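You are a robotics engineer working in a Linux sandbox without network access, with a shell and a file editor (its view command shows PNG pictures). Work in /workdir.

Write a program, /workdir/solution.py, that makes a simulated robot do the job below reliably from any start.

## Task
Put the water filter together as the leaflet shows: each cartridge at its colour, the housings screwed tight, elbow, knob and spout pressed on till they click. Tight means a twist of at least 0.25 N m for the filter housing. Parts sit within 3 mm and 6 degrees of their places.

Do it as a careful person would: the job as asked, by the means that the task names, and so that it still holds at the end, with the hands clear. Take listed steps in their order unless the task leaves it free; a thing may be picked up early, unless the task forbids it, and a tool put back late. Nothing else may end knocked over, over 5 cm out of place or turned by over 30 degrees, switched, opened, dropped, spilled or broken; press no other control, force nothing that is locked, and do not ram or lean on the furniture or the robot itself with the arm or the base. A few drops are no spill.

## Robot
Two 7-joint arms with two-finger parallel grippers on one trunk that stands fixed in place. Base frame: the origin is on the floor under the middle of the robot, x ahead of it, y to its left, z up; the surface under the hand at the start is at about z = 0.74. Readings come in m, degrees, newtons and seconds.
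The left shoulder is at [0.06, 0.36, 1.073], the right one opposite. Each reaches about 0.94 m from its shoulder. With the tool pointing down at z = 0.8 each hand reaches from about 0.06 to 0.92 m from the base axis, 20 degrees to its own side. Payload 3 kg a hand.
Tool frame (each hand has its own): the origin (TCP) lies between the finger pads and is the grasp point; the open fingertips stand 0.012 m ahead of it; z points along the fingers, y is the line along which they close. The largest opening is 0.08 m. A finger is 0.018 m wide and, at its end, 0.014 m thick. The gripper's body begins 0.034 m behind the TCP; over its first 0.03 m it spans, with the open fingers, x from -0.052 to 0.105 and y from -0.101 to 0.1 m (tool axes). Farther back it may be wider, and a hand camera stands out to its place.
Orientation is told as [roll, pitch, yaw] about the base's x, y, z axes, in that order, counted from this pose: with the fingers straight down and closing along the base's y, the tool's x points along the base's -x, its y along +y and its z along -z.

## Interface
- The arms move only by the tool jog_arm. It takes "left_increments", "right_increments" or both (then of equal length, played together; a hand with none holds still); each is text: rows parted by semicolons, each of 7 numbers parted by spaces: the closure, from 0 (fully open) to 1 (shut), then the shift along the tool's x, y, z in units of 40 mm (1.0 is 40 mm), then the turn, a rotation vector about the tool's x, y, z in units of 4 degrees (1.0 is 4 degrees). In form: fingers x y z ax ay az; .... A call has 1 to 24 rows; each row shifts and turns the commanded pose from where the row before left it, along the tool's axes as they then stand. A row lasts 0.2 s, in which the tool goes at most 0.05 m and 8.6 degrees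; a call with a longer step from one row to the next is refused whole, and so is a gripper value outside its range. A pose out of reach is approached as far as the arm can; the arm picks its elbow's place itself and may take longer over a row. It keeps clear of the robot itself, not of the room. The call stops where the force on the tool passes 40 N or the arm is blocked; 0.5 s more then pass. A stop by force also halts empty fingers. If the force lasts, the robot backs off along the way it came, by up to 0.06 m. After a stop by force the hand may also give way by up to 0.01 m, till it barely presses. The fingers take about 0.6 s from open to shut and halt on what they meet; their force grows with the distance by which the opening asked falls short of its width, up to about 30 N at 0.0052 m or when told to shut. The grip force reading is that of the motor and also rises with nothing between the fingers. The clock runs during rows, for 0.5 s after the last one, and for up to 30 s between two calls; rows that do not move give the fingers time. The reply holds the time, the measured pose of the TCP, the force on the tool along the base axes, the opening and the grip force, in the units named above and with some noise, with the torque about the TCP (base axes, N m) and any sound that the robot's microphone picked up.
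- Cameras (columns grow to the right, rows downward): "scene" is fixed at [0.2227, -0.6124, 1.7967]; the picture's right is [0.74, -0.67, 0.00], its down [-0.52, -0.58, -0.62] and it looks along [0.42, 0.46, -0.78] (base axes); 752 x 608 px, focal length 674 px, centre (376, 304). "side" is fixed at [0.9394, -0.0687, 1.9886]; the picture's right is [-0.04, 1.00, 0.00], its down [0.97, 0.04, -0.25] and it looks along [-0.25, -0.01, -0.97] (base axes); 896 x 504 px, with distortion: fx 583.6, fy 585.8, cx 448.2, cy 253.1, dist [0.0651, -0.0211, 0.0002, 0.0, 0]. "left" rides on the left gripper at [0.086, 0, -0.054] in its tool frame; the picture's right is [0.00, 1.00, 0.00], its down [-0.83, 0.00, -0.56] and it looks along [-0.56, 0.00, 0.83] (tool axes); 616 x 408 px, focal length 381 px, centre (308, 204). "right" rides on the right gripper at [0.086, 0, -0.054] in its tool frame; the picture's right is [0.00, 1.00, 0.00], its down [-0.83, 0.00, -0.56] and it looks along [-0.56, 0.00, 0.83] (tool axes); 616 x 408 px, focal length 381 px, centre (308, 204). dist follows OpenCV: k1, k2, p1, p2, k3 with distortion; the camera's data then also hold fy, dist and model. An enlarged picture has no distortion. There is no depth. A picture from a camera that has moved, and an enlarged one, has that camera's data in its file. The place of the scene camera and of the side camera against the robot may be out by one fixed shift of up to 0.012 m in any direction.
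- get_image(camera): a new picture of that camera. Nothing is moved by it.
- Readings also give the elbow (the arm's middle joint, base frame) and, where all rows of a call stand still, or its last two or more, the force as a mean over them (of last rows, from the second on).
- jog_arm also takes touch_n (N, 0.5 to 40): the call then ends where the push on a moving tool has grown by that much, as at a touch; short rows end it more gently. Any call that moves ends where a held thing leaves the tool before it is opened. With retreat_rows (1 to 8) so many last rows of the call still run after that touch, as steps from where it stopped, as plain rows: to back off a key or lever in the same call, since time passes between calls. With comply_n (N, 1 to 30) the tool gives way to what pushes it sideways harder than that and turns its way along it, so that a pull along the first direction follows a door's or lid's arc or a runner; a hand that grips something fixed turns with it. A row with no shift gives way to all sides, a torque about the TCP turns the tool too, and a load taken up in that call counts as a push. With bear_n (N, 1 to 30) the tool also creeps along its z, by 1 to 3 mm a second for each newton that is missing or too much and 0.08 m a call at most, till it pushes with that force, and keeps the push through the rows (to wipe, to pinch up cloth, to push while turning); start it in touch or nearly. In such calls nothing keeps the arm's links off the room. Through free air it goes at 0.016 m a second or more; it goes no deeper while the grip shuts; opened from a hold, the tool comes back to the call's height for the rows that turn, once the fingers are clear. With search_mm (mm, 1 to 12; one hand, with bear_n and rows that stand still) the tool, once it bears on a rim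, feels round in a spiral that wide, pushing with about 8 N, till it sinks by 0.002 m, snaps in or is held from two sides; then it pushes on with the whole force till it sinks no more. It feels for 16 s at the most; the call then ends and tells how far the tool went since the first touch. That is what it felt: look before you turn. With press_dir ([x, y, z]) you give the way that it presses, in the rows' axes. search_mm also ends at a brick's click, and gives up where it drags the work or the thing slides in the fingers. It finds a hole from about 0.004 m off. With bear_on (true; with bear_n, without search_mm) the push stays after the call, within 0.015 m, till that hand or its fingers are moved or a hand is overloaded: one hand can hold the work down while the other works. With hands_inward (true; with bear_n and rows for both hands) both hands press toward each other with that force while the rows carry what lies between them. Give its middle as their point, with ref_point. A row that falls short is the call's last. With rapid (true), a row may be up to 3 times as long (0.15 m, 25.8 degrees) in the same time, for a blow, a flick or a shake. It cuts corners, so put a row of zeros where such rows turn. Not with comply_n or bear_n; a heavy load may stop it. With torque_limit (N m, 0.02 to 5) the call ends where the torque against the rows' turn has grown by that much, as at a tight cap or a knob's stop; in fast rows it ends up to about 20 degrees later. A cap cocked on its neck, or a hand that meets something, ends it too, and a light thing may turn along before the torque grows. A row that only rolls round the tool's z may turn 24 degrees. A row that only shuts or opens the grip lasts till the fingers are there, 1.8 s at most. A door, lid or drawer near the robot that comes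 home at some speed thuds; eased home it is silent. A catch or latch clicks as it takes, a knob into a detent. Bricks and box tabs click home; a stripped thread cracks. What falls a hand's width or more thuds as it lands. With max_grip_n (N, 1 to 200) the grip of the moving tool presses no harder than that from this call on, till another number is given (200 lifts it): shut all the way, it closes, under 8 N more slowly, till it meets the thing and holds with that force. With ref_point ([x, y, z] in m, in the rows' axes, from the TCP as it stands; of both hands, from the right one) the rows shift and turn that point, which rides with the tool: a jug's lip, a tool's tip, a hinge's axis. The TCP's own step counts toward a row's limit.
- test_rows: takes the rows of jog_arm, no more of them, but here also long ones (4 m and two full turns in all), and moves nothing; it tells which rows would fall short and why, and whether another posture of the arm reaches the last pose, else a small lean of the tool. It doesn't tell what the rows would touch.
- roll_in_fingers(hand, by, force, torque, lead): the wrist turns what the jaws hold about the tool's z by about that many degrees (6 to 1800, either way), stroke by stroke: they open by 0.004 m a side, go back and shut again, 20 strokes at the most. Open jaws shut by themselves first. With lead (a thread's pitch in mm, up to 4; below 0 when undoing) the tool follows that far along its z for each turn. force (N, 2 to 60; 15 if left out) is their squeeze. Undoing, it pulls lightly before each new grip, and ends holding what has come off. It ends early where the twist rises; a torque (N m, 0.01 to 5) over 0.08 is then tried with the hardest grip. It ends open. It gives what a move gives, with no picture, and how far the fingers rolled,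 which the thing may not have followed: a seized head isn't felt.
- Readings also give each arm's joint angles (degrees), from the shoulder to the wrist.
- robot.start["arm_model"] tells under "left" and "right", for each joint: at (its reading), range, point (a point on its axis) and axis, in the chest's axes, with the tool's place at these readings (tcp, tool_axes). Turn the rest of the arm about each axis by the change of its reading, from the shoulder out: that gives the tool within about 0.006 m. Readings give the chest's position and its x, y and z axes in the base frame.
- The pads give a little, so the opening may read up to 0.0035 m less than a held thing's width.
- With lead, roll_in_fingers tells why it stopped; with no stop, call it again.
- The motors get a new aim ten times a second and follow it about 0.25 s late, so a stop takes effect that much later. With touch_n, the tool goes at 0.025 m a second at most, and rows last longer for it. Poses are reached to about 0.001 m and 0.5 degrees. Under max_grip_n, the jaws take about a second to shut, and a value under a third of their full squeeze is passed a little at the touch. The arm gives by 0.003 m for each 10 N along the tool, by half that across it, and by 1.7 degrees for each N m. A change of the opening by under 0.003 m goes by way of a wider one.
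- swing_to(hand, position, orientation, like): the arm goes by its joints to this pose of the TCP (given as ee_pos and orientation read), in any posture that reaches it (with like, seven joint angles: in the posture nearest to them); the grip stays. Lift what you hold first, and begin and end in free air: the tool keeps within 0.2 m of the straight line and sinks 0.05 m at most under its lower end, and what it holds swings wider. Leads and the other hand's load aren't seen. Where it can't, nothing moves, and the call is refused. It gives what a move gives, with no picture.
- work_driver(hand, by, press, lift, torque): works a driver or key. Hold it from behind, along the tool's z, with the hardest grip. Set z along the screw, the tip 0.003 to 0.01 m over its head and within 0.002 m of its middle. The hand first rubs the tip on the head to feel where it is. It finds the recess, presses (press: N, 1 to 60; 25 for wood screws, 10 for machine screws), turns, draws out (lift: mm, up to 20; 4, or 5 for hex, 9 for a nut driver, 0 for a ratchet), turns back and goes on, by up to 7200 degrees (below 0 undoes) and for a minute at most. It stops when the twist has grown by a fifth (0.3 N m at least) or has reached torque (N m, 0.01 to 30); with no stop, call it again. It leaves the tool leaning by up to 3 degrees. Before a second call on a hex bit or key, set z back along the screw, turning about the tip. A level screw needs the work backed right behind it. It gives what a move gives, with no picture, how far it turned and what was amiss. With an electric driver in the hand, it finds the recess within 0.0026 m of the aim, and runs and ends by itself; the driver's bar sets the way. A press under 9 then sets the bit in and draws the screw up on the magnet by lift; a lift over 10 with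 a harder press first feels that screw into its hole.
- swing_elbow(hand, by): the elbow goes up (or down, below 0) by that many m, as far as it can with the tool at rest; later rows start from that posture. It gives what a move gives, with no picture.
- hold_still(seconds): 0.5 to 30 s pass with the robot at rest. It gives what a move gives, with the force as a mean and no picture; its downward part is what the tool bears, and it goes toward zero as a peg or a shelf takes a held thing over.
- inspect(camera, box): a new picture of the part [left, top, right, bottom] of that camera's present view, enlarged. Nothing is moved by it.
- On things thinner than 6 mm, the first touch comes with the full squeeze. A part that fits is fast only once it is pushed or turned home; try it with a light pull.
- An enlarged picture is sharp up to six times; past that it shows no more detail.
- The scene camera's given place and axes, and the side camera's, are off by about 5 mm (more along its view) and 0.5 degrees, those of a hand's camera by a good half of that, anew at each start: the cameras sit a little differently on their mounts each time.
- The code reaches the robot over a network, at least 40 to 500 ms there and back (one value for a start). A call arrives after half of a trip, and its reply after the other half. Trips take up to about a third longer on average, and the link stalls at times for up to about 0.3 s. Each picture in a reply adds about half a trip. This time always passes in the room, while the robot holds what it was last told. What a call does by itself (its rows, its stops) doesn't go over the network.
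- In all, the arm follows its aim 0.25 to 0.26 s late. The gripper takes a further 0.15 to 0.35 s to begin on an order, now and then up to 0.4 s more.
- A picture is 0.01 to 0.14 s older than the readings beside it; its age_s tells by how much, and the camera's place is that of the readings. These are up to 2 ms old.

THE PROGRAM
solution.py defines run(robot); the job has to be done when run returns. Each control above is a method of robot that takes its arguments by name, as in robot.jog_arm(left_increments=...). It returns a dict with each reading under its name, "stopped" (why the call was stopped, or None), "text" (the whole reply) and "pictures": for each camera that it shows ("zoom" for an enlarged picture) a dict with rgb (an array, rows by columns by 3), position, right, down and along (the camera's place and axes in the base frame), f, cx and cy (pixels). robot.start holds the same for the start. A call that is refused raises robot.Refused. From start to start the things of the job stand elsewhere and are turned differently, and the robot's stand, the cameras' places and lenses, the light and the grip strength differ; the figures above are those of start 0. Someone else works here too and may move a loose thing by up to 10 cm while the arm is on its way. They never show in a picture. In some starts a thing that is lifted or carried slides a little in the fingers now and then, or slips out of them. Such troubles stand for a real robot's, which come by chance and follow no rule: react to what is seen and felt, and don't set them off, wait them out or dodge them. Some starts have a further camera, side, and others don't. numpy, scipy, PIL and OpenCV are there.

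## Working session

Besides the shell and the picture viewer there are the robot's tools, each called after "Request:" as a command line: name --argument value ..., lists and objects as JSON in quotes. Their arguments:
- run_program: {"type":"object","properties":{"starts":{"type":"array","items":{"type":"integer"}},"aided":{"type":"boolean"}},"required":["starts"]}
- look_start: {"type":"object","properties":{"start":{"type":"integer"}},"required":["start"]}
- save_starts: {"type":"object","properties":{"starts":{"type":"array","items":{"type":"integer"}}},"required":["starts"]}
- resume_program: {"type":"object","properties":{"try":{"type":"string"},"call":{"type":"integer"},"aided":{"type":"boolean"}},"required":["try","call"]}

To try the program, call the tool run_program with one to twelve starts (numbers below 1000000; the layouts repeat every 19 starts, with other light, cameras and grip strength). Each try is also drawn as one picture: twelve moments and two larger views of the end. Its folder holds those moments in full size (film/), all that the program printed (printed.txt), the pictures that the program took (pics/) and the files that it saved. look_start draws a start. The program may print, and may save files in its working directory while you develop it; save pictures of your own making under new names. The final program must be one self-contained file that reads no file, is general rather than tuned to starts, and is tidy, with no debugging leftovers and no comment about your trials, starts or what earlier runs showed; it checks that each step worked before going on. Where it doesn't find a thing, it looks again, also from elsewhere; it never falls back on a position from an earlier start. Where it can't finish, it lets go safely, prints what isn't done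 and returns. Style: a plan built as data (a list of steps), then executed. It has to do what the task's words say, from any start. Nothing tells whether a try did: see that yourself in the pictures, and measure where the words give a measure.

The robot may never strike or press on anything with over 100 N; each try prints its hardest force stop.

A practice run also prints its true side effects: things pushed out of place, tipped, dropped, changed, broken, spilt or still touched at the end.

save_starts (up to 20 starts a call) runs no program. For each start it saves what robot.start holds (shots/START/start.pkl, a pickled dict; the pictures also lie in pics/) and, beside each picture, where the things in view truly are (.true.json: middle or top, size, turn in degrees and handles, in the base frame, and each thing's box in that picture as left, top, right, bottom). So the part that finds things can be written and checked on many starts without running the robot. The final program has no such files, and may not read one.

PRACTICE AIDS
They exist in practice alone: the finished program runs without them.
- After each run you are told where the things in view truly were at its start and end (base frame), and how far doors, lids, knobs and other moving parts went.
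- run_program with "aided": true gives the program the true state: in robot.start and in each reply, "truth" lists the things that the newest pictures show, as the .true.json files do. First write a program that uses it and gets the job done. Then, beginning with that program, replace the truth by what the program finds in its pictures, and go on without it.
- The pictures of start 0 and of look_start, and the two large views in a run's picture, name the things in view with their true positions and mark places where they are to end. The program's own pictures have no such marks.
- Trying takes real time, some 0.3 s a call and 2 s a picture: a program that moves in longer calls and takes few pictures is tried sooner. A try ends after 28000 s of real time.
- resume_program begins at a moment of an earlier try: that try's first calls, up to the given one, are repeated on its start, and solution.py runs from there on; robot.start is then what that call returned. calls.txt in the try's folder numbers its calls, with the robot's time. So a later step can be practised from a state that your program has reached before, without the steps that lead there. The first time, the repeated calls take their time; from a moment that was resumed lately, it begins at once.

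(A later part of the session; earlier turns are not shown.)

```bash
cd /workdir; cat src/80_worker.py
```

```text
# ------------------------------------------------------------------------------ moving and looking

CRUISING = 0.155
CLEARANCE = 0.02
GENTLE = 0.012

# Where the left hand's camera stands and what it looks at, from the base; the right hand mirrors them.
OVERVIEWS = [((-0.30, 0.10, 0.45), (-0.02, 0.10)), ((-0.20, 0.25, 0.45), (0.05, 0.0))]
CLOSE_UPS = [((-0.22, 0.0, 0.18), (0, 0)), ((-0.11, 0.16, 0.25), (0, 0)), ((-0.08, 0.03, 0.30), (0, 0))]
ROUNDABOUT = [((-0.15, 0.10, 0.34), (0, 0)), ((-0.15, -0.10, 0.34), (0, 0)), ((-0.03, 0.03, 0.38), (0, 0))]
SURVEYS = [[((-0.10, 0.12, 0.45), (0.02, 0.40)), ((-0.10, 0.33, 0.44), (0.10, 0.36)),
            ((-0.07, 0.44, 0.42), (0.06, 0.15)), ((-0.42, 0.32, 0.44), (-0.18, 0.33))],
           [((-0.05, 0.05, 0.36), (0.08, 0.05)), ((-0.02, 0.22, 0.36), (0.14, 0.25)), ((-0.02, 0.45, 0.36), (0.14, 0.45)),
            ((-0.25, 0.48, 0.36), (-0.10, 0.48)), ((-0.25, 0.25, 0.36), (-0.10, 0.25)), ((-0.33, 0.08, 0.36), (-0.22, 0.05))]]


class Worker:
    """The robot's two arms and what they know: carries hands about and takes pictures."""

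    def __init__(self, robot):
        self.robot, readings = robot, dict(robot.start)
        self.arms = [Arm(robot, name, readings) for name in ("left", "right")]
        self.scene = Scene()
        self.planner = Planner(self.scene, self.arms)

    def check(self, arm, stopped, what):
        """Raises Trouble if the load is gone or the move was stopped."""
        if arm.load:
            arm.load.pose = arm.tool @ arm.hold
            if arm.opening < 0.004:
                raise Trouble(f"the {arm.load.shape.name} slipped out")
        if stopped:
            raise Trouble(f"{what}: {stopped}")

    def hover(self, arm, goal):
        """Brings the hand over the goal: up, then across by its joints, high enough to clear all that is known."""
        for other in self.arms:
            if other is not arm and apart(other.tool, other.home)[0] > 0.1 and goal is not arm.home:
                self.park(other)
        postures = np.array([arm.joints, arm.linkage.solve(goal[None])[0][0]])
        cloud, obstacles, ends, courses = arm.cloud(), self.scene.solids(arm.load), np.array([arm.tool, goal]), []
        hanging = (rotated(ends, cloud[:, :3])[..., 2] - cloud[:, 3]).min()
        for height in TABLE + CRUISING - hanging + np.arange(0, 0.2, 0.03):
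            ends[:, 2, 3] = np.maximum(ends[:, 2, 3], height)
            postures, reached = arm.linkage.solve(ends, postures)
            course = arm.linkage.forward(np.linspace(*postures, 24))[0]
            clear = gaps(obstacles, course, cloud)
            courses.append((min(clear.min(), CLEARANCE), -height, np.where(reached[:, None, None], ends, course[[0, -1]]), postures[1]))
            if clear.min() >= min(CLEARANCE, 0.8 * clear[0], 0.8 * clear[-1]):
                break
        _, _, (over_here, over_there), posture = max(courses, key=lambda option: option[:2])
        if apart(arm.tool, over_here)[0] > 0.008:
            self.check(arm, arm.go(over_here, 0.03), "rising")
        self.check(arm, arm.swing(over_there, posture), "crossing")

    def travel(self, arm, goal):
        self.hover(arm, goal)
        if apart(arm.tool, goal)[0] > 0.003:
            self.check(arm, arm.go(goal, GENTLE, rest=2), "coming down")

    def park(self, arm):
        self.hover(arm, arm.home)

    def look(self, arm, points=None):
        """A view from the hand, enlarged round the points if any are given."""
        if points is None:
            return View(self.robot.get_image(camera=arm.name)["pictures"][arm.name], arm)
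        lens = self.robot.start["pictures"][arm.name]
        size = np.array(lens["rgb"].shape[1::-1])
        local = placed(inverse(arm.tool @ arm.mount @ arm.lens), points)
        pixels = np.clip(local[:, :2] / np.maximum(local[:, 2:], 0.01) * lens["f"] + [lens["cx"], lens["cy"]], 0, size)
        half = size / 2 * np.clip(((np.ptp(pixels, axis=0) + 40) / size).max(), 1 / 4, 1)
        middle = np.clip((pixels.min(0) + pixels.max(0)) / 2, half, size - half)
        box = np.round([*(middle - half), *(middle + half)]).tolist()
        return View(self.robot.inspect(camera=arm.name, box=box)["pictures"]["zoom"], arm, enlarged=True)

    def close_view(self, arm, shape, poses):
        return self.look(arm, placed(np.array(poses), shape.skin[:, :3]).reshape(-1, 3))

    def step_aside(self, arm, tool):
        """Hovers beside the pose, for a view from another side."""
        aside = tool[:3, 1] * np.sign(dot(tool[:3, 1], arm.linkage.shoulder - origin(tool)))
        self.hover(arm, moved(tool, 0.06 * aside * [1, 1, 0]))

    def view_from(self, arm, eye, target):
        """A view of the target from the eye, or from as near to it as the hand can safely get."""
        shifts = np.linspace(0, 0.2, 21)[:, None] * unit((arm.linkage.shoulder - eye) * [1, 1, 0])
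        eyes = eye + np.vstack([shifts, shifts + 0.05 * Z, shifts + 0.1 * Z])
        along = unit(target - eyes)
        right = unit(np.cross(Z, along))
        tools = frame(eyes, np.stack([right, np.cross(along, right), along], -1)) @ inverse(arm.mount)
        obstacles = self.scene.solids(arm.load)
        usable = (self.planner.arm_cost(arm, tools, obstacles)[0] < 1.5) & (gaps(obstacles, tools, arm.cloud()) > 0.035)
        if not usable.any():
            return []
        self.travel(arm, tools[usable.argmax()])
        return [self.look(arm)]

    def views_from(self, arm, centre, stations):
        mirror = np.array([1, arm.side, 1])
        return [view for eye, target in stations
                for view in self.view_from(arm, centre + mirror * eye, centre + mirror * [*target, 0.02])]

    def find_base(self, arms):
        """Looks over the table in front of the robot till the base is seen."""
        ahead, views = np.array([0.72, 0, TABLE]), []
        for station in OVERVIEWS:
            for arm in arms:
                views += self.views_from(arm, ahead, [station])
                if views and self.scene.find_base(views):
                    return views
        raise Trouble("the base is not to be seen")

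    def get_ready(self):
        """Finds the base, fits both cameras' mounts to it, and finds all else."""
        scene = self.scene
        for arm in self.arms:
            arm.grip(FULL_OPENING)
            self.park(arm)
        self.arms[0].wait(1)
        for arm in self.arms:
            arm.mount = inverse(arm.tool) @ self.look(arm).mount
        self.find_base(self.arms)
        close, wide = [], []
        for arm in self.arms:
            views = self.views_from(arm, origin(scene.base.pose), OVERVIEWS[:1] + CLOSE_UPS)
            close += views
            wide += [views[0], views[-1], *self.views_from(arm, origin(scene.base.pose), SURVEYS[0])]
        pose = fit(BASE, scene.base.pose, close, (8, 6, 5, 4) + NEAR + FINE[-2:], (10, (0.1, 0.1, 5)), Solids(),
                   calibrate=self.arms)
        scene.table = pose[2, 3]
        scene.shift_base(pose)
        scene.find_furniture(wide)
        scene.find_parts(wide)
        self.search()
        return True

    def look_for_lost(self):
        """Looks round every place where a part has just gone missing."""
        scene = self.scene
        for part in scene.missing():
            if part.pose is None and part.last_seen is not None:
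                spot, part.last_seen = np.append(part.last_seen[:2], TABLE), None
                arm = max(self.arms, key=lambda arm: arm.side * spot[1])
                views = self.views_from(arm, spot, ROUNDABOUT)
                if norm(spot - origin(scene.base.pose)) < 0.2:
                    self.see_base(views, 3)
                scene.take_stock(views)

    def search(self, shape=None):
        """Looks all over the table, from ever more places, while a part (of the shape, if one is given) is missing."""
        scene = self.scene
        for stations in SURVEYS[::-1]:
            if scene.missing(shape):
                scene.take_stock([view for arm in self.arms for view in
                                  self.views_from(arm, origin(scene.base.pose), OVERVIEWS[:1] + CLOSE_UPS[-1:] + stations)])

    def see_base(self, views, slack):
        """Refits the base, which may have slid by about the slack (mm).  Tells whether it is there, for all one sees."""
        scene = self.scene
        screens = scene.solids(scene.base)
        if sum(view.shows(placed(scene.base.pose, BASE.edges[:, :3]), screens).sum() for view in views) < 25:
            return True
        pose = fit(BASE, scene.base.pose, views, WIDE[1:] + FINE if slack > 2 else NEAR[1:] + FINE,
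                   ((slack, slack, 0.05), (0.02, 0.02, 0.5 * slack)), screens)
        if support(BASE, pose, views, screens, whole=False) < 0.3:
            return False
        scene.shift_base(pose)
        return True
```

```bash
cd /workdir; cat src/85_fitter.py; ls dev runs | head -150 | tr '\n' ' '; cat dev/lib.py dev/ed.py dev/sm dev/plan_all.sh
```

```text
# -------------------------------------------------------------------------------------- the skills

SIGHTING = 24
TIGHT = 0.42
PITCH = 3 * MM
CAP_OPENING = 0.068
GROPING = [rotated(turn(Z, bearing), radius * MM * X) for radius, step in ((1.1, 60), (2.2, 40)) for bearing in all_round(step)]


def centred(hold, grasp):
    """The part's pose in the tool's frame once the closing pads have squared it up between them."""
    error = hold @ grasp
    return frame(origin(error) * [1, 0, 1]) @ spin(turn_vector(error) * Y) @ inverse(grasp)


class Fitter(Worker):
    """Picks parts up, puts them on their seats and finishes them there."""

    def watch(self, arm, part, views=(), guesses=()):
        """Takes a close view of a part that rests, and refits it.  Raises Trouble if it is not there."""
        scene, guesses = self.scene, [part.pose, *guesses]
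        if part.shape.glossy:
            for end, degrees in (0, np.array([3, 7, 12])), (2, np.array([5, 10, 15, 20])):
                guesses += list(about(placed(part.pose, end * part.shape.middle * Z), turn(Z, [*degrees, *-degrees])) @ part.pose)
        views = [*views, self.close_view(arm, part.shape, guesses)]
        score, pose = likeliest(part.shape, guesses, views, scene.solids(part), (2.5, 3))
        if score < 0.7 * CONVINCING:
            scene.lose(part)
            raise Trouble(f"the {part.shape.name} is not where it was")
        part.pose = scene.steadied(part, pose, views)

    def see_load(self, arm, view):
        """Refits the load's pose in the fingers, in which it may have slid down or swivelled."""
        shape, screens, options = arm.load.shape, self.scene.solids(arm.load), []
        slight = [(0, 0, NEAR[2:], 1.15)] + [(*change, NEAR[1:], 1) for change in grid([-5, -2.5, 0, 2.5], [-5, 0, 5])]
        gross = [(*change, WIDE[1:], 0.7) for change in grid([-7, 0, 7, 15], [-22, -10, 0, 10, 22])]
        for slide, swivel, reaches, trust in slight + gross * int(blindness(inverse(arm.hold)) < 0.6):
            if swivel and shape.glossy and trust == 1:
                continue
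            slack = ((5, 0.4, 5), (1, 10, 2)) if trust < 1 else ((0.7, 0.3, 1.2), (0.6, 0.6 if shape.glossy else 2, 1.5))
            guess = moved(view.tool, -slide * MM * Z) @ turn(Y, swivel) @ arm.hold
            pose = fit(shape, guess, [view], reaches + FINE, slack, screens, view.tool)
            if trust > 1 or gaps(shape.solids.at(pose), view.tool, pad_points(arm.opening)) < 1.5 * MM:
                options.append((trust * evidence(shape, pose, [view], screens) - 4 * (trust < 1), pose))
        arm.hold = inverse(view.tool) @ max(options, key=lambda option: option[0])[1]
        self.check(arm, None, "looking")

    def reach_for(self, arm, tool, opening):
        """From the stand-off, brings the fingers round a part."""
        way = tool[:3, 2]
        arm.closure = 1 - min(opening / FULL_OPENING, 1)
        arm.go(backed(tool, STAND_OFF - 0.005), rest=2)
        touched = arm.go(backed(tool, 0.011), touch_n=8) or arm.steer(tool, way, touch_n=8)
        if dot(origin(tool) - origin(arm.tool), way) > 0.003:
            raise Trouble(f"reaching: {touched}")

    def approach(self, part, leg):
        """Brings the hand to its stand-off and sees the part from two sides on the way."""
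        arm, part.pose = leg.arm, leg.start
        stand_off = backed(part.pose @ leg.grasp, STAND_OFF)
        arm.closure = 0
        self.step_aside(arm, stand_off)
        if self.scene.review([self.look(arm)]):
            raise Trouble("things have been moved")
        views = [self.close_view(arm, part.shape, [part.pose])]
        self.travel(arm, stand_off)
        self.watch(arm, part, views)
        shift, swivel = apart(part.pose @ leg.grasp, leg.start @ leg.grasp)
        if shift > 0.008 or swivel > 12:
            raise Trouble(f"the {part.shape.name} lies otherwise than planned")

    def take_hold(self, part, leg):
        arm = leg.arm
        self.reach_for(arm, part.pose @ leg.grasp, leg.width + SPARE_OPENING)
        arm.grip(0, max_grip_n=200)
        if abs(arm.opening - leg.width) > 0.004:
            raise Trouble(f"the fingers closed to {arm.opening:.3f} m on the {part.shape.name}")
        arm.load, arm.hold, arm.heard = part, centred(inverse(arm.tool) @ part.pose, leg.grasp), ""
        part.step, part.fast = None, False

    def pick(self, part, leg):
        arm, tool = leg.arm, part.pose @ leg.grasp
        self.take_hold(part, leg)
        if arm.shift(0.03 * Z, touch_n=15) and arm.opening > 0.004:
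            arm.go(tool, GENTLE, touch_n=20)
            arm.load = None
            raise Trouble(f"the {part.shape.name} does not come up")
        self.check(arm, None, "lifting")

    def sight(self, arm, step):
        """Takes one close view of the load's foot and the seat, and refits both."""
        skin = arm.load.shape.skin[:, :3]
        mouth = placed(self.scene.seat(step, step.rim), grid(*[[-0.024, 0.024]] * 2, [0]))
        view = self.look(arm, np.vstack([mouth, placed(arm.tool @ arm.hold, skin[skin[:, 2] < 0.05])]))
        self.see_load(arm, view)
        self.see_base([view], 1.5)

    def present(self, arm, step, facing):
        """Brings the load upright over the seat, near enough to take aim.  Returns the way that it faces."""
        scene, facings = self.scene, all_round(10) if step.facing is None else np.zeros(1)
        self.hover(arm, scene.seat(step, step.rim + SIGHTING, facing) @ inverse(arm.hold))
        view = self.look(arm)
        self.see_load(arm, view)
        if not self.see_base([view], 5):
            self.find_base([other for other in self.arms if other is not arm])
        seat = self.planner.handiest(arm, scene.seat(step, step.let_go, facing + facings))
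        facing = heading(inverse(scene.base.pose) @ seat)
        self.travel(arm, scene.seat(step, step.rim + SIGHTING, facing) @ inverse(arm.hold))
        return facing

    def feel_in(self, arm, step, aim):
        """Lowers the load at the aim and, while it meets the rim, at points round it.  Tells whether it went in."""
        touched = arm.steer(aim, Z, origin(arm.hold), touch_n=4) or arm.shift(-6.5 * MM * Z, rest=1, touch_n=3)
        for offset in GROPING:
            self.check(arm, None, "lowering")
            if not touched or "snap" in arm.heard or self.scene.misfit(arm.load, step)[2] < step.rim - 3:
                return True
            caught = arm.go(moved(aim, offset + (arm.tool[2, 3] - aim[2, 3] + 2.5 * MM) * Z), rest=1, touch_n=7)
            touched = not caught and arm.shift(-6 * MM * Z, rest=1, touch_n=3)
        return False

    def put_on_seat(self, arm, step, facing):
        """Aims the load at its seat, feels it past the rim and lowers it; if it does not go in straight, aims anew."""
        scene = self.scene
        for _ in range(3):
            facing = self.present(arm, step, facing)
            self.sight(arm, step)
            if self.feel_in(arm, step, scene.seat(step, step.rim + 2, facing) @ inverse(arm.hold)):
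                if step.shape is RING:
                    self.sight(arm, step)
                _, lean, height = scene.misfit(arm.load, step)
                if lean < 7:
                    arm.shift(min(step.let_go - 1.5 - height, 0) * MM * Z, touch_n=4)
                    return self.check(arm, None, "lowering")
            self.check(arm, arm.shift(SIGHTING * MM * Z, touch_n=10), "drawing back")
        raise Trouble(f"the {step.shape.name} does not go onto its seat")

    def swivel(self, part, leg):
        """Takes hold of a perched part, raises it clear of the catch, and turns it till it faces as it should."""
        arm, step, scene = leg.arm, leg.site.step, self.scene
        height, facing = scene.misfit(part, step)[2], scene.facing(part)
        part.pose = scene.seat(step, height, facing)
        self.take_hold(part, leg)
        self.check(arm, arm.shift((step.home + 8 - height) * MM * Z), "raising")
        sweep = leg.sweep + wrapped(leg.facing - facing - leg.sweep)
        self.check(arm, self.twist(arm, origin(part.pose), -sweep, 8, rest=1), "swivelling")

    def put_on_table(self, arm, pose):
        self.hover(arm, moved(pose, 0.02 * Z) @ inverse(arm.hold))
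        self.see_load(arm, self.look(arm))
        self.travel(arm, moved(pose, 0.015 * Z) @ inverse(arm.hold))
        arm.shift(-0.028 * Z, touch_n=3)
        self.check(arm, None, "setting down")

    def let_go(self, arm):
        """Opens the fingers and draws them back till the camera has the part in view."""
        arm.load = None
        arm.grip(min(arm.opening + SPARE_OPENING, FULL_OPENING))
        stopped = arm.go(backed(arm.tool, STAND_OFF), GENTLE)
        arm.closure = 0
        self.check(arm, stopped or arm.play([arm.tool], rest=2), "letting go")

    def carry(self, part, leg):
        """One leg: pick the part up, put it down, and see where it has come to rest."""
        arm, step = leg.arm, leg.site.step
        self.planner.failed.append((arm, leg.start @ leg.grasp))
        self.approach(part, leg)
        if step and self.scene.seated(step):
            return
        if leg.sweep is not None:
            self.swivel(part, leg)
        elif step:
            self.pick(part, leg)
            self.put_on_seat(arm, step, leg.facing)
        else:
            self.pick(part, leg)
            self.put_on_table(arm, leg.site.pose @ turn(Z, leg.facing))
        if step and step.finish == "click":
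            self.click(arm)
        self.let_go(arm)
        self.look_back(arm, part, step)
        self.planner.failed.pop()

    def look_back(self, arm, part, step=None):
        """Sees from two sides where a part that was just let go has come to rest."""
        guesses = self.scene.ways_to_sit(step, part) if step else []
        views = [self.close_view(arm, part.shape, [part.pose, *guesses])]
        self.step_aside(arm, arm.tool)
        if step:
            self.see_base([*views, self.look(arm)], 1.5)
        self.watch(arm, part, views, guesses)

    def click(self, arm):
        """Presses the load down, harder each time, till it is heard to snap."""
        for force in 6, 12, 20:
            if "snap" not in arm.heard:
                arm.shift(-0.012 * Z, touch_n=force)
                self.check(arm, None, "pressing")
        arm.load.fast = arm.heard.rfind("snap") > arm.heard.rfind("pop")

    def twist(self, arm, centre, degrees, pace, pitch=0, **options):
        """Turns the hand clockwise round the upright axis through the centre, sinking by the pitch for each turn."""
        angles = np.linspace(0, degrees, int(abs(degrees) / pace) + 2)[1:]
        drops = angles[:, None] / 360 * pitch * Z
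        return arm.play(moved(about(centre, turn(Z, -angles)) @ arm.tool, -drops), **options)

    def tighten(self, arm, centre):
        """Turns on with a firm grip, a little at a time.  Tells whether the twist came up to TIGHT."""
        arm.grip(0, max_grip_n=20)
        torques = [0]
        while len(torques) < 5 or len(torques) < 14 and max(torques[-2:]) > 0.1:
            self.twist(arm, centre, 1.8 if torques[-1] < 1.3 * TIGHT else 0.6, 2)
            torques.append(arm.read("moment")[2])
            if sum(torques[-3:]) > 3 * TIGHT:
                return True
        return False

    def screw(self, part, step):
        """Screws a housing down in strokes, with a light grip that slips when it seats, and tightens it."""
        scene = self.scene
        arm, grasps = self.planner.longest_stroke(part)
        height, sweep = scene.misfit(part, step)[2], min(10 * (len(grasps) - 3), 300)
        self.hover(arm, backed(scene.seat(step, height) @ grasps[0], STAND_OFF))
        if not self.see_base([self.look(arm)], 3):
            self.find_base([arm])
        self.travel(arm, backed(scene.seat(step, height) @ grasps[0], STAND_OFF))
        self.reach_for(arm, scene.seat(step, height) @ grasps[0], CAP_OPENING)
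        for _ in range(int(1500 / sweep) + 2):
            centre, start = origin(scene.seat(step, height)), arm.tool
            arm.grip(0, max_grip_n=8)
            stopped = self.twist(arm, centre, sweep, 20.5, PITCH, rapid=True, torque_limit=0.12)
            part.fast = (stopped or height < step.home + 0.1) and self.tighten(arm, centre)
            turned = (heading(start @ inverse(arm.tool)) + 10) % 360 - 10
            height = max(height - turned / 360 * PITCH / MM, step.home)
            if part.fast:
                break
            arm.grip(CAP_OPENING)
            self.twist(arm, centre, -max(turned, 1), 24, rapid=True)
            arm.steer(scene.seat(step, height) @ grasps[0], Z)
        part.pose = scene.seat(step, height)
        self.let_go(arm)
        self.look_back(arm, part, step)
        if not scene.on_seat(part, step):
            part.step = None
        return part.fast and part.step and scene.misfit(part, step)[2] < step.home + 2.5

    def advance(self, step):
        """Makes the step's next move.  Tells whether the step is done."""
        scene = self.scene
        self.look_for_lost()
        part = scene.seated(step)
        if part:
            return step.finish != "screw" or self.screw(part, step)
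        if not scene.loose(step.shape):
            self.search(step.shape)
            if not scene.loose(step.shape):
                raise Trouble(f"no {step.shape.name} is to be seen")
            return False
        move = self.planner.next_move(step)
        if not move:
            for part in scene.loose(step.shape):
                scene.lose(part)
            raise Trouble("no grasp reaches it where it was seen")
        self.carry(*move)
        return False

    def free_hand(self, arm):
        """Puts the hand's load, if it still has one, down on a free spot, and opens the fingers."""
        part = arm.load
        arm.wait(1)
        if part and arm.opening > 0.004:
            self.attempt("setting it aside", lambda: self.put_on_table(arm, self.planner.resting_place(arm)))
        self.let_go(arm)
        if part:
            self.scene.lose(part)

    def attempt(self, name, action):
        """The action's result, or None if it ran into trouble."""
        try:
            return action()
        except (Trouble, self.robot.Refused) as trouble:
            print(f"{name}: {trouble}")
            return None

    def persist(self, name, action, tries):
        """Repeats the action till it succeeds, and frees the hands after each mishap."""
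        for _ in range(tries):
            if self.attempt(name, action):
                return True
            for arm in self.arms:
                if arm.load or arm.closure:
                    self.attempt("freeing the hand", lambda: self.free_hand(arm))
        return False


def run(robot):
    fitter = Fitter(robot)
    to_do = list(PLAN)
    if fitter.persist("looking round", fitter.get_ready, tries=3):
        while to_do and fitter.persist(to_do[0].name, lambda: fitter.advance(to_do[0]), tries=14):
            to_do.pop(0)
    for arm in fitter.arms:
        fitter.attempt("parking", lambda: fitter.park(arm))
    print("Not done: " + "; ".join(step.name for step in to_do) if to_do else "The water filter is put together.")
dev: base.pkl cal.pkl ed.py exp.sh harness.py jt.py lg lib.py ln meas.py meas2.py meas3.py meas4.py mkdata.py plan_all.sh replay.py sm t1.py t2.py t_base.py t_drift.py t_head.py t_load.py t_parts.py t_plan.py t_scene.py t_show.py t_show2.py t_show3.py t_tight.py t_top.py t_watch.py t_why.py t_why2.py t_why3.py  runs: 002_start0 003_start8 004_start12 005_start11 006_start11 007_start0 007_start1 007_start7 008_start10 008_start2 008_start3 008_start4 008_start5 008_start6 008_start8 008_start9 009_start11 009_start12 009_start13 009_start14 009_start15 009_start16 009_start17 009_start18 011_start2 011_start6 012_start2 012_start6 013_start6 014_start11 014_start2 014_start6 015_start6 016_start6 017_start11 017_start2 017_start3 017_start5 017_start6 017_start9 018_start6 019_start17 019_start6 019_start7 019_start8 020_start0 020_start1 020_start10 020_start14 020_start16 020_start18 020_start2 020_start3 020_start4 020_start5 020_start7 020_start8 021_start1 021_start10 021_start16 021_start2 021_start5 021_start8 import glob,pickle,time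,types,sys
for _f in sorted(glob.glob('/workdir/src/*.py')): exec(compile(open(_f).read(),_f,'exec'))
class FakeArm:
    def __init__(s,n): s.name=n; s.lens=np.eye(4); s.mount=CAMERA_MOUNT
def load(s):
    d=pickle.load(open(f'/workdir/data/{s}.pkl','rb')); arms={n:FakeArm(n) for n in('left','right')}; V=[]
    for p in d['pics']:
        a=arms[p['hand']]; a.tool=p['tool']; a.opening=p['opening']; V.append(View(p,a))
    return d,arms,V
def overlay(v,items,scale=1,crop=None):
    im=np.clip(v.rgb,0,255).astype('u1')
    im=cv2.resize(im,None,fx=scale,fy=scale,interpolation=cv2.INTER_CUBIC)
    for it in items:
        sh,pose=it[:2]; col=it[2] if len(it)>2 else (0,255,0)
        P,_=sh.outline(pose,origin(v.camera)); ok=v.shows(P,sh.opaque.at(pose))
        for u in (v.project(P[ok])[0]+.5)*scale-.5: cv2.circle(im,(int(u[0]*8),int(u[1]*8)),6,col,-1,shift=3)
    if crop is not None:
        c=((v.project(crop[0][None])[0][0]+.5)*scale); im=cv2.getRectSubPix(im,(crop[1],crop[1]),(float(round(c[0]))+.5,float(round(c[1]))+.5))
    return im
def sheet(ims,name,cols=3,s=1):
    h=max(i.shape[0] for i in ims);w=max(i.shape[1] for i in ims)
    ims=[np.pad(i,((0,h-i.shape[0]),(0,w-i.shape[1]),(0,0))) for i in ims]
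    while len(ims)%cols: ims.append(ims[0]*0)
    im=np.vstack([np.hstack(ims[i:i+cols]) for i in range(0,len(ims),cols)])
    cv2.imwrite('/workdir/view/'+name,cv2.resize(im,None,fx=s,fy=s,interpolation=cv2.INTER_AREA)[...,::-1])
def scene_of(s):
    D=pickle.load(open(f'/workdir/data/scene{s}.pkl','rb')); sc=Scene(); sc.base.pose=D['base']; sc.table=D['base'][2,3]; sc.leaflet.pose=D['leaflet']; sc.room=Solids(*D['room'])
    for k,b in sc.boards.items(): b.pose=D['boards'][k]
    for p,q in zip(sc.parts,D['parts']): p.pose=q
    sc.room+=Solids(boxes=[block((-400, 400), (-1200, -660), (0, 120), sc.base.pose)])
    return sc
def loaded(s):
    d,arms,V=load(s); l=pickle.load(open('/workdir/data/cal.pkl','rb'))[s][1]
    for n in arms: arms[n].lens=l[n]
    return d,arms,V
np.set_printoptions(precision=1,suppress=True,linewidth=200)
NAMES={'housing':'filter housing','blue cartridge':'mineral cartridge','black cartridge':'carbon cartridge','white cartridge':'sediment cartridge','ring':'sealing ring','knob':'tap knob','elbow':'inlet elbow','strainer':'thimble strainer','spout':'swivel spout','base':'water filter base'}
class Run:
    def __init__(s,name):
        s.start,s.tape=pickle.load(open(f'/workdir/runs/{name}/tape.pkl','rb')); s.off,s.events=pickle.load(open(f'/workdir/runs/{name}/events.pkl','rb')); s.off*=s.off>5
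    def fitter(s,e,when='before'):
        D=e[when]; f=Fitter(types.SimpleNamespace(start=s.start)); sc=f.scene
        sc.base.pose=D['base']; sc.table=D['base'][2,3]; sc.leaflet.pose=D['leaflet']; sc.room=Solids(*D['room']); sc.beyond=Solids(*D['beyond'])
        for k,b in sc.boards.items(): b.pose=D['boards'][k]
        for p,(q,i,l) in zip(sc.parts,D['parts']): p.pose,p.step,p.last_seen=q,None if i is None else PLAN[i],l
        f.arms[0].readings.update(D['readings'])
        for a,d,(i,h) in zip(f.arms,D['arms'],e['hold' if when=='before' else 'hold2']): a.__dict__.update(d); a.hold=h; a.load=None if i is None else sc.parts[i]
        return f
    def view(s,f,n):
        name,k,r=s.tape[n-1-s.off]; a=f.arms[k['camera']=='right']; 
        if name=='inspect': s.view(f,max(i for i in range(1+s.off,n) if s.tape[i-1-s.off][0]=='get_image' and s.tape[i-1-s.off][1]==dict(camera=a.name)))
        return View(list(r['pictures'].values())[0],a,name=='inspect')
    def event(s,n,kind=None):
        return next(e for e in s.events if e['after']['n']==n and kind in(None,e['kind']))
    def show(s,n,kind=None,scale=2):
        e=s.event(n,kind); f0,f1=s.fitter(e),s.fitter(e,'after'); v=s.view(f1,n); items=[]
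        for f,col in(f0,(255,255,0)),(f1,(0,255,0)):
            a=f.arms[v.arm.name=='right']
            if e['kind']=='see_load': items.append((a.load.shape,v.tool@a.hold,col))
            elif e['kind']=='see_base': items.append((BASE,f.scene.base.pose,col))
            elif f.scene.parts[e['part']].pose is not None: items.append((f.scene.parts[e['part']].shape,f.scene.parts[e['part']].pose,col))
        return overlay(v,items,scale)
def _p(path): return path if path.startswith('/') else '/workdir/src/'+path.replace('.py','')+'.py'
def sub(path, *pairs):
    path=_p(path); s=open(path).read()
    if isinstance(pairs[0],str): pairs=[pairs]
    elif isinstance(pairs[0],list): pairs=pairs[0]
    for a,b in pairs:
        assert s.count(a)==1,(path,a,s.count(a))
        s=s.replace(a,b)
    open(path,'w').write(s)
def between(path,a,b,new):
    path=_p(path); s=open(path).read(); assert s.count(a)==1,(a,s.count(a)); i=s.index(a); j=s.index(b,i+len(a)) if b else len(s)
    open(path,'w').write(s[:i]+new+s[j:])
#!/bin/bash
# sm RUN FROMSTEP [TOSTEP]: summary with call numbers
awk -v a="# STEP $2 " -v b="# STEP ${3:-99} " 'index($0,a)==1{p=1} index($0,b)==1{p=0} /^ +[0-9]+ /{n=$1; if(p&&/heard|left the tool|limit at|blocked|REFUSED|search_mm/){s=$0; sub(/.* w /,"w ",s); print n,substr(s,1,90)}; next} p&&!/^# base True/{print n,$0}' /workdir/runs/$1/log.txt | sed -E "s/ +/ /g; s/\[ /[/g; s/, /,/g; s/'//g; s/stopped in row ([0-9]+) \((left|right) hand\): /r\1 /; s/; the commanded pose.*//; s/ hd [^ ]*$//; s/# //; s/the force on the tool changed by as much as was asked/TOUCH/; s/cartridge/c/g" | cut -c1-150
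#!/bin/bash
cd /workdir/dev; export OMP_NUM_THREADS=1
A=${1:-"0 1 2 3 4 5 6 7 8 9"}; B=${2:-"10 11 12 13 14 15 16 17 18"}
python t_plan.py $A > /tmp/plan_a.txt 2>&1 & python t_plan.py $B > /tmp/plan_b.txt 2>&1; wait
cat /tmp/plan_a.txt /tmp/plan_b.txt | python -c "
import sys,re
for l in sys.stdin:
    p=l.strip().split(' | '); h=p[0].split(' ',2); p[0]=h[-1]
    print(*h[:2],' | '.join(x for x in p if '>' in x or '~' in x or not re.search(r' c[01]\.\d$',x)))"
```

```bash
cd /workdir/dev; for f in t_plan.py t_head.py t_scene.py t_top.py t_why.py t_why2.py t_why3.py; do echo "--- $f"; cat $f; done; ls ../data | tr '\n' ' '
```

```text
--- t_plan.py
from lib import *
for s in map(int,sys.argv[1:]):
    st=pickle.load(open(f'/workdir/shots/{s}/start.pkl','rb')); rob=types.SimpleNamespace(start=st)
    arms=[Arm(rob,n,dict(st)) for n in('left','right')]
    sc=scene_of(s); pl=Planner(sc,arms); out=[]; t0=time.time()
    for step in PLAN:
        for k in range(6):
            if not sc.loose(step.shape): out.append(f'{step.shape.name}:MISSING'); break
            mv=pl.next_move(step)
            if not mv: out.append(f'{step.shape.name}:FAIL'); break
            part,leg=mv
            G,W,O=grasp_table(part.shape); r,c=np.argwhere(np.abs(G-leg.grasp).max((2,3))<1e-9)[0]
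            pk=leg.start@leg.grasp; pt=leg.site.pose@turn(Z,leg.facing)@leg.grasp
            fin=leg.site.final and leg.site.step is step; sw='' if leg.sweep is None else f'~{leg.sweep:.0f}'
            out.append(f"{part.shape.name[:3]}{sw}{'' if fin else '>seat' if leg.site.step else '>stand' if tilt(leg.site.pose)<5 else '>lie'}:{leg.arm.name[0]} p{r//len(LEANS)} a{LEANS[r%len(LEANS)]} t{180-tilt(pk):.0f} r{lean_and_roll(pk)[1]:.0f}/{lean_and_roll(pt)[1]:.0f} c{leg.cost:.1f}")
            part.pose=leg.site.pose@turn(Z,leg.facing)
            if leg.site.step and not fin: part.pose=sc.seat(step,step.home+2,leg.facing)
            if fin: part.step=step; part.pose=sc.seat(step,step.home,leg.facing); break
    print(s,f'{time.time()-t0:.0f}s',' | '.join(out),flush=True)
--- t_head.py
from lib import *
for r in sys.argv[2:]:
    R=Run(r)
    for e in R.events:
        if e['kind']!='watch': continue
        n=e['after']['n']; e['before']['room']=([],e['before']['room'][1]); f=R.fitter(e); part=f.scene.parts[e['part']]
        if not part.shape.name.startswith(sys.argv[1]): continue
        v=R.view(f,n); m=max(i for i in range(n-8,n) if R.tape[i-1-R.off][0]=='inspect'); v0=R.view(f,m)
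        t=min([t for t in e['truth'] if t['name']==NAMES[part.shape.name]],key=lambda t:norm(part.middle-t['centre']))
        f.look=lambda *a:v; e0=(part.middle-t['centre'])*1e3; t0=time.time()
        try: f.watch(v.arm,part,[v0])
        except Trouble as t: print(r,n,e0,t); continue
        print(r[4:],n,e0,'->',(part.middle-t['centre'])*1e3,round(merit(part.shape,part.pose,[v0,v],f.scene.solids(part),False),2),f'{tilt(part.pose):.1f}',t['tilt'],f'z{part.pose[2,3]*1e3:.0f} {time.time()-t0:.1f}s')
--- t_scene.py
from lib import *
cal=pickle.load(open('/workdir/data/cal.pkl','rb'))
NAMES={'housing':'filter housing','blue cartridge':'mineral cartridge','black cartridge':'carbon cartridge','white cartridge':'sediment cartridge','ring':'sealing ring','knob':'tap knob','elbow':'inlet elbow','strainer':'thimble strainer','spout':'swivel spout','leaflet':'leaflet'}
for s in map(int,sys.argv[1:]):
    d,arms,V=load(s); t0=time.time(); base,l=cal[s]
    for n in arms: arms[n].lens=l[n]
    W=[V[i] for i in(0,3,4,5,6,7,8,11,12,13,14,15)]
    sc=Scene(); sc.base.pose=base; sc.find_furniture(W); t1=time.time(); sc.find_parts(W)
    txt=''
    for p in sc.parts+[sc.leaflet]:
        if p.pose is None: txt+=f' {p.shape.name}:MISSING'; continue
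        t=min([t for t in d['truth'] if t['name']==NAMES[p.shape.name]],key=lambda t:norm(p.middle-t['centre'])); e=(p.middle-t['centre'])*1e3
        if p is sc.leaflet: e[0]+=22
        txt+=f" {p.shape.name[:3]}:{merit(p.shape,p.pose,W,sc.solids(p)):.2f}"+(f'(BAD {e.round()})' if norm(e)>6 else '')
    print(s,txt,[b.pose is not None for b in sc.boards.values()],f'{t1-t0:.0f}s {time.time()-t1:.0f}s',flush=True)
    pickle.dump(dict(base=base,leaflet=sc.leaflet.pose,boards={k:b.pose for k,b in sc.boards.items()},parts=[p.pose for p in sc.parts],room=(sc.room.rods,sc.room.boxes)),open(f'/workdir/data/scene{s}.pkl','wb'))
--- t_top.py
from t_why import *
ims=[]
for s in map(int,sys.argv[1:]):
    sc,pl,arms=setup(s); im=np.full((500,560,3),255,'u1')
    cy=sc.base.pose[1,3]-0.25*(1 if s!=8 else -0.2)
    px=lambda P:np.int32(np.stack([280-(P[...,1]-cy)*800,(1.05-P[...,0])*800],-1))
    for th,col in [(sc.base,(0,0,0)),(sc.leaflet,(0,160,0))]+[(b,(200,120,0)) for b in sc.boards.values()]+[(p,(0,0,255) if tilt(p.pose)<10 else (255,0,0)) for p in sc.parts if p.pose is not None]:
        if th.pose is None: continue
        for u in px(th.shape.outline(th.pose,np.array([0.7,0,50]))[0]): cv2.circle(im,tuple(u.tolist()),1,col,-1)
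        if th in sc.boards.values():
            for a,b,r,_ in th.shape.solids.at(th.pose).rods: cv2.circle(im,tuple(px(a).tolist()),int(r*800),col,1)
    for box,h in sc.base.shape.solids.at(sc.base.pose).boxes: cv2.polylines(im,[px(placed(box,h*np.array([[1,1,0],[1,-1,0],[-1,-1,0],[-1,1,0]])))],True,(0,0,0))
    for a in arms: cv2.circle(im,tuple(px(a.linkage.shoulder).tolist()),int(.806*800),(200,0,200),1)
    cv2.putText(im,str(s),(5,25),0,0.9,(0,0,0),2); cv2.rectangle(im,(0,0),(559,499),(0,0,0)); ims.append(im)
sheet(ims,'top.png',cols=3,s=0.9)
--- t_why.py
from lib import *
def setup(s):
    st=pickle.load(open(f'/workdir/shots/{s}/start.pkl','rb')); rob=types.SimpleNamespace(start=st)
    arms=[Arm(rob,n,dict(st)) for n in('left','right')]
    sc=scene_of(s); return sc,Planner(sc,arms),arms
if __name__=='__main__':
  for a in sys.argv[1:]:
    s,name=a.split(':'); s=int(s); sc,pl,arms=setup(s)
    k=min(i for i,st in enumerate(PLAN) if st.shape.name.startswith(name))
    for step in PLAN[:k]:
        for p in sc.loose(step.shape)[:1]: p.step=step; p.pose=sc.seat(step,step.home,step.facing or 0)
    for part in sc.loose(PLAN[k].shape):
        if tilt(part.pose)<10: continue
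        G,W,O=grasp_table(part.shape); ob=sc.solids(part)
        r,c=np.nonzero(np.isfinite(O)); tools=part.pose@G[r,c]; ok=tools[:,2,2]<0.1
        room=np.full(len(r),np.inf); room[ok]=pl.room_cost(tools[ok],W[r][ok],ob)
        reach=np.array([a.linkage.solve(tools)[1] for a in arms]); full=np.array([pl.arm_cost(a,tools,ob)[0] for a in arms])
        ax=part.pose[:3,2]
        print(s,part.shape.name,'base',origin(sc.base.pose)*1e3,'origin',origin(part.pose)*1e3,'bearing %.0f tilt %.0f'%(np.degrees(np.arctan2(ax[1],ax[0])),tilt(part.pose)),'y_up %.1f'%part.pose[2,1],'room',np.isfinite(room).sum(),'reach',(reach&np.isfinite(room)).sum(1),'ok',np.isfinite(full+room).sum(1))
        tot=(full+room+O[r,c]).min(0)
        print('    ',[f"p{r[i]//15} a{LEANS[r[i]%15]} z{AZIMUTHS[c[i]]} c{tot[i]:.1f}" for i in np.argsort(tot)[:7] if np.isfinite(tot[i])])
--- t_why2.py
from t_why import *
for s in map(int,sys.argv[1:]):
    sc,pl,arms=setup(s)
    for step in PLAN[:12]:
        for p in sc.loose(step.shape)[:1]: p.step=step; p.pose=sc.seat(step,step.home,step.facing or 0)
    for part in sc.loose(SPOUT):
        G,W,O=grasp_table(part.shape); A=(pl.access(SPOUT,part.pose,sc.solids(part),np.isfinite(O))+O).min(0)
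        print(s,[f"p{p} a{LEANS[a]} z{AZIMUTHS[c]} c{B.min():.1f}" for p,B in enumerate(A.reshape(-1,15,36)) if np.isfinite(B.min()) for a,c in [np.unravel_index(B.argmin(),B.shape)]])
--- t_why3.py
from t_why import *
s=int(sys.argv[1]); sc,pl,arms=setup(s)
for step in PLAN[:12]:
    for p in sc.loose(step.shape)[:1]: p.step=step; p.pose=sc.seat(step,step.home,step.facing or 0)
part=sc.loose(SPOUT)[0]; G,W,O=grasp_table(SPOUT); ob=sc.solids(part)
print('hook',placed(part.pose,[0.0285,0,0.141])*1e3,'table',sc.table,'leaflet',origin(sc.leaflet.pose)*1e3)
things={'table':sc.room,'leaf':LEAFLET.solids.at(sc.leaflet.pose),'board':sc.boards[-1].shape.solids.at(sc.boards[-1].pose)}
for r,c in zip(*np.nonzero(np.isfinite(O))):
    t=part.pose@G[r,c]
    if r//15<6 or t[2,2]>0 or not arms[1].linkage.solve(t[None])[1][0]: continue
    print(f'p{r//15} a{LEANS[r%15]}',' '.join(f"{k} {gaps(o,t,finger_balls(.0217))*1e3:.1f}/{gaps(o,backed(t,.045),finger_balls(.08))*1e3:.0f}/{gaps(o,t,PALM)*1e3:.0f}/{gaps(o,moved(t,.07*Z),PALM)*1e3:.0f}" for k,o in things.items()),pl.room_cost(t[None],np.array([.0097]),ob),pl.arm_cost(arms[1],t[None],ob)[0])
0.pkl 1.pkl 10.pkl 11.pkl 12.pkl 13.pkl 14.pkl 15.pkl 16.pkl 17.pkl 18.pkl 2.pkl 3.pkl 4.pkl 5.pkl 6.pkl 7.pkl 8.pkl 9.pkl cal.pkl found0.pkl found1.pkl found10.pkl found11.pkl found12.pkl found13.pkl found14.pkl found15.pkl found16.pkl found17.pkl found18.pkl found2.pkl found3.pkl found4.pkl found5.pkl found6.pkl found7.pkl found8.pkl found9.pkl scene0.pkl scene1.pkl scene10.pkl scene11.pkl scene12.pkl scene13.pkl scene14.pkl scene15.pkl scene16.pkl scene17.pkl scene18.pkl scene2.pkl scene3.pkl scene4.pkl scene5.pkl scene6.pkl scene7.pkl scene8.pkl scene9.pkl 
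```

```bash
cd /workdir/dev; export OMP_NUM_THREADS=1; time python t_head.py spout 021_start1 021_start2 021_start10 021_start16 021_start5 021_start8
```

```text
start1 204 [ 1.9 -3.1  1.5] -> [ 2.2 -2.8  0.2] 0.69 92.0 90 z755 1.2s
start1 223 [ -4.2 -14.8  -3.1] -> [ 7.2 -4.  -3.6] 0.52 88.0 94 z745 1.1s
start1 230 [ -3.8 -11.5  -2.1] -> [ 5.2 -4.2 -1. ] 0.55 93.4 94 z755 1.2s
start1 244 [ -1.5 -10.5  -3.2] -> [ 2.9 -4.6 -2. ] 0.66 91.3 94 z751 1.0s
start1 263 [ 0.4 -6.7 -3.9] -> [ 1.3 -5.5 -3. ] 0.59 90.6 94 z748 1.0s
start1 269 [ 1.3 -5.5 -3. ] -> [ 2.  -1.8 -4. ] 0.64 93.5 94 z750 1.1s
start1 286 [ 2.  -1.8 -4. ] -> [ 1.8 -2.9 -0.4] 0.64 94.7 94 z756 1.1s
start1 305 [ 2.5 -3.7  3.4] -> [ 2.3 -2.6  1.9] 0.66 94.5 94 z755 1.3s
start1 311 [ 2.3 -2.6  1.9] -> [ 1.9 -2.2  3.1] 0.65 93.1 94 z755 0.9s
start1 337 [-2.  -0.9  1.7] -> [-0.3 -0.2 -3.9] 0.62 0.1 0 z775 1.4s
start1 343 [-1.1 -0.5 -0.9] -> [ 0.5 -0.5 -3.9] 0.56 0.0 0 z775 1.3s
start1 358 [ 0.1 -0.5 -2.8] -> [-0.4 -0.9 -1.9] 0.56 0.1 0 z775 1.5s
start2 187 [ 2.  -1.8  1.9] -> [ 2.8 -1.9  0.9] 0.53 91.6 90 z754 1.3s
start2 202 [ 2.8 -1.9  0.9] -> [ 2.8 -2.   0.4] 0.65 90.9 90 z754 1.2s
start2 221 [ 6.1 -8.5 -1.8] -> [ 6.9  2.3 -1.8] 0.55 90.5 94 z748 1.2s
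start2 227 [ 5.3 -7.2 -1.3] -> [ 4.6  1.1 -0.7] 0.67 94.3 94 z755 1.3s
start2 246 [ 5.1 -5.7  0.9] -> [4.2 0.7 1.3] 0.68 94.8 94 z757 1.2s
start2 252 [ 6.3 -4.7 -0. ] -> [3.  0.8 0.9] 0.7 93.2 94 z755 0.9s
start2 266 [ 3.2  0.5 -3.2] -> [ 1.9  1.  -3.6] 0.69 93.1 94 z756 0.8s
start2 295 [4.4 0.9 2.7] -> [ 0.1  0.1 -3.8] 0.59 0.0 0 z775 1.1s
start2 301 [-0.6 -0.8 -0.8] -> [ 0.2  1.2 -3.8] 0.51 0.1 0 z775 1.1s
start2 317 [ 0.4  0.2 -3.5] -> [ 1.   0.2 -1.8] 0.53 0.0 0 z775 1.1s
start10 229 [-0.7 -2.5  2.4] -> [-1.3 -3.1  1.7] 0.72 97.2 95 z759 1.1s
start10 249 [  8.1 -13.   -2.9] -> [  7.7 -12.2  -3.2] 0.5 94.7 94 z746 0.9s
start10 255 [  8.1 -10.4  -4. ] -> [ 6.   1.4 -5.6] 0.59 91.7 94 z742 0.9s
start10 275 [ -2.  -11.9  -2.4] -> [ 1.5 -5.7 -4.2] 0.5 91.6 94 z745 1.0s
start10 281 [ -2.  -10.4  -1.8] -> [ 4.9 -2.7  1.5] 0.68 93.6 94 z754 0.9s
start10 306 [ 3.4 -0.4 -3. ] -> [ 2.5 -0.1 -3.5] 0.6 92.6 94 z755 0.9s
start10 332 [5.9 1.3 1.8] -> [-0.4  0.7 -4.2] 0.59 0.1 0 z774 1.2s
start10 338 [ 5.   0.6 -1.3] -> [ 0.3  0.5 -4.2] 0.57 0.1 0 z774 1.3s
start10 344 [-0.4  0.  -1.3] -> [-0.2 -0.2 -4.3] 0.63 0.0 0 z774 1.2s
start10 359 [ 1.  -1.5 -3.6] -> [ 2.3 -1.  -2.3] 0.47 0.0 0 z774 1.2s
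start16 193 [ 0.6 -3.6  2. ] -> [ 0.7 -4.8 -0.4] 0.7 94.0 94 z756 0.7s
start16 212 [ 2.2 -5.2 -6.4] -> [ 3.9 -3.5  0.2] 0.69 93.9 94 z755 0.7s
start16 218 [ 2.8 -5.4 -5.7] -> [ 6.  -3.8 -0.2] 0.65 91.0 94 z750 0.7s
start16 238 [ -3.5 -13.9  -5.2] -> [ 7.6 -2.7 -1.9] 0.59 89.7 94 z747 0.7s
start16 244 [ -1.8 -12.1  -4.3] -> [ 3.3 -6.6 -3. ] 0.49 91.8 94 z749 0.8s
start16 263 [ -5.2 -25.7  -3.9] -> [ 12.5 -10.4  -2.7] 0.31 91.3 94 z750 1.0s
start16 269 [ -5.7 -23.8  -3.2] -> [ -1.9 -17.9  -3.6] 0.31 91.0 94 z748 0.9s
start16 289 [ -4.1 -23.4  -3.3] -> [14.  -6.2 -3.5] 0.33 94.2 94 z751 1.2s
start16 295 [ -4.9 -23.2  -3.6] -> [14.  -5.9 -3.4] 0.35 93.7 94 z751 1.0s
start16 315 [ -4.  -22.8  -3.4] -> [13.9 -5.7 -3.6] 0.33 93.5 94 z750 1.1s
start16 321 [ -5.8 -23.6  -3.1] -> [14.  -6.3 -4.5] 0.31 93.5 94 z750 1.2s
start16 341 [ -3.7 -23.5  -4.1] -> [14.3 -6.7 -4.6] 0.31 93.4 94 z750 1.2s
start16 347 [ -4.5 -22.7  -5. ] -> [  6.5 -15.1  -2.4] 0.34 91.0 94 z749 1.1s
start16 366 [ -3.9 -22.6  -1. ] -> [  0.3 -15.4  -0.8] 0.33 94.1 94 z754 1.2s
start16 372 [ -3.9 -20.9  -1.8] -> [  6.3 -13.9  -3.1] 0.28 90.7 94 z747 1.2s
start16 386 [ 2.7 -2.3  2.3] -> [ 2.8 -2.1  2.4] 0.64 93.3 94 z756 0.9s
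start16 417 [-0.7  0.1  3.3] -> [ 1.3  0.8 -3.9] 0.56 0.1 0 z775 1.2s
start16 423 [-1.7 -0.8 -0.9] -> [-0.2 -0.7 -3.9] 0.56 0.1 0 z775 1.5s
start16 439 [-0.2  0.6 -3.2] -> [ 0.8 -0.8 -1.9] 0.56 0.1 0 z775 1.3s
start5 188 [ 4.7  2.4 -3.2] -> [2.5 1.  0.8] 0.77 94.4 95 z758 0.9s
start5 207 [ 3.9 -0.1  0.1] -> [ 3.  -0.9 -0.2] 0.72 93.4 94 z755 1.0s
start5 214 [ 4.1 -0.6 -2.6] -> [ 1.7 -0.6 -1.9] 0.77 93.6 94 z756 0.9s
start5 240 [3.1 1.2 2.2] -> [ 4.6  1.3 -3.7] 0.57 0.0 0 z775 0.9s
start5 246 [ 6.9  1.2 -0.7] -> [ 0.3  0.  -3.7] 0.57 0.0 0 z775 1.2s
start5 262 [0.2 0.4 1.3] -> [-0.1 -0.2 -1.8] 0.58 0.0 0 z775 1.5s
start8 191 [ 1.4 -0.2 -2.3] -> [ 0.8 -0.2 -2.3] 0.51 0.0 0 z748 1.6s
start8 219 [ 0.3  0.2 -2. ] -> [-0.1 -0.5 -2.3] 0.59 0.1 0 z774 1.4s
real	1m6.673s
user	1m6.179s
sys	0m0.348s
```

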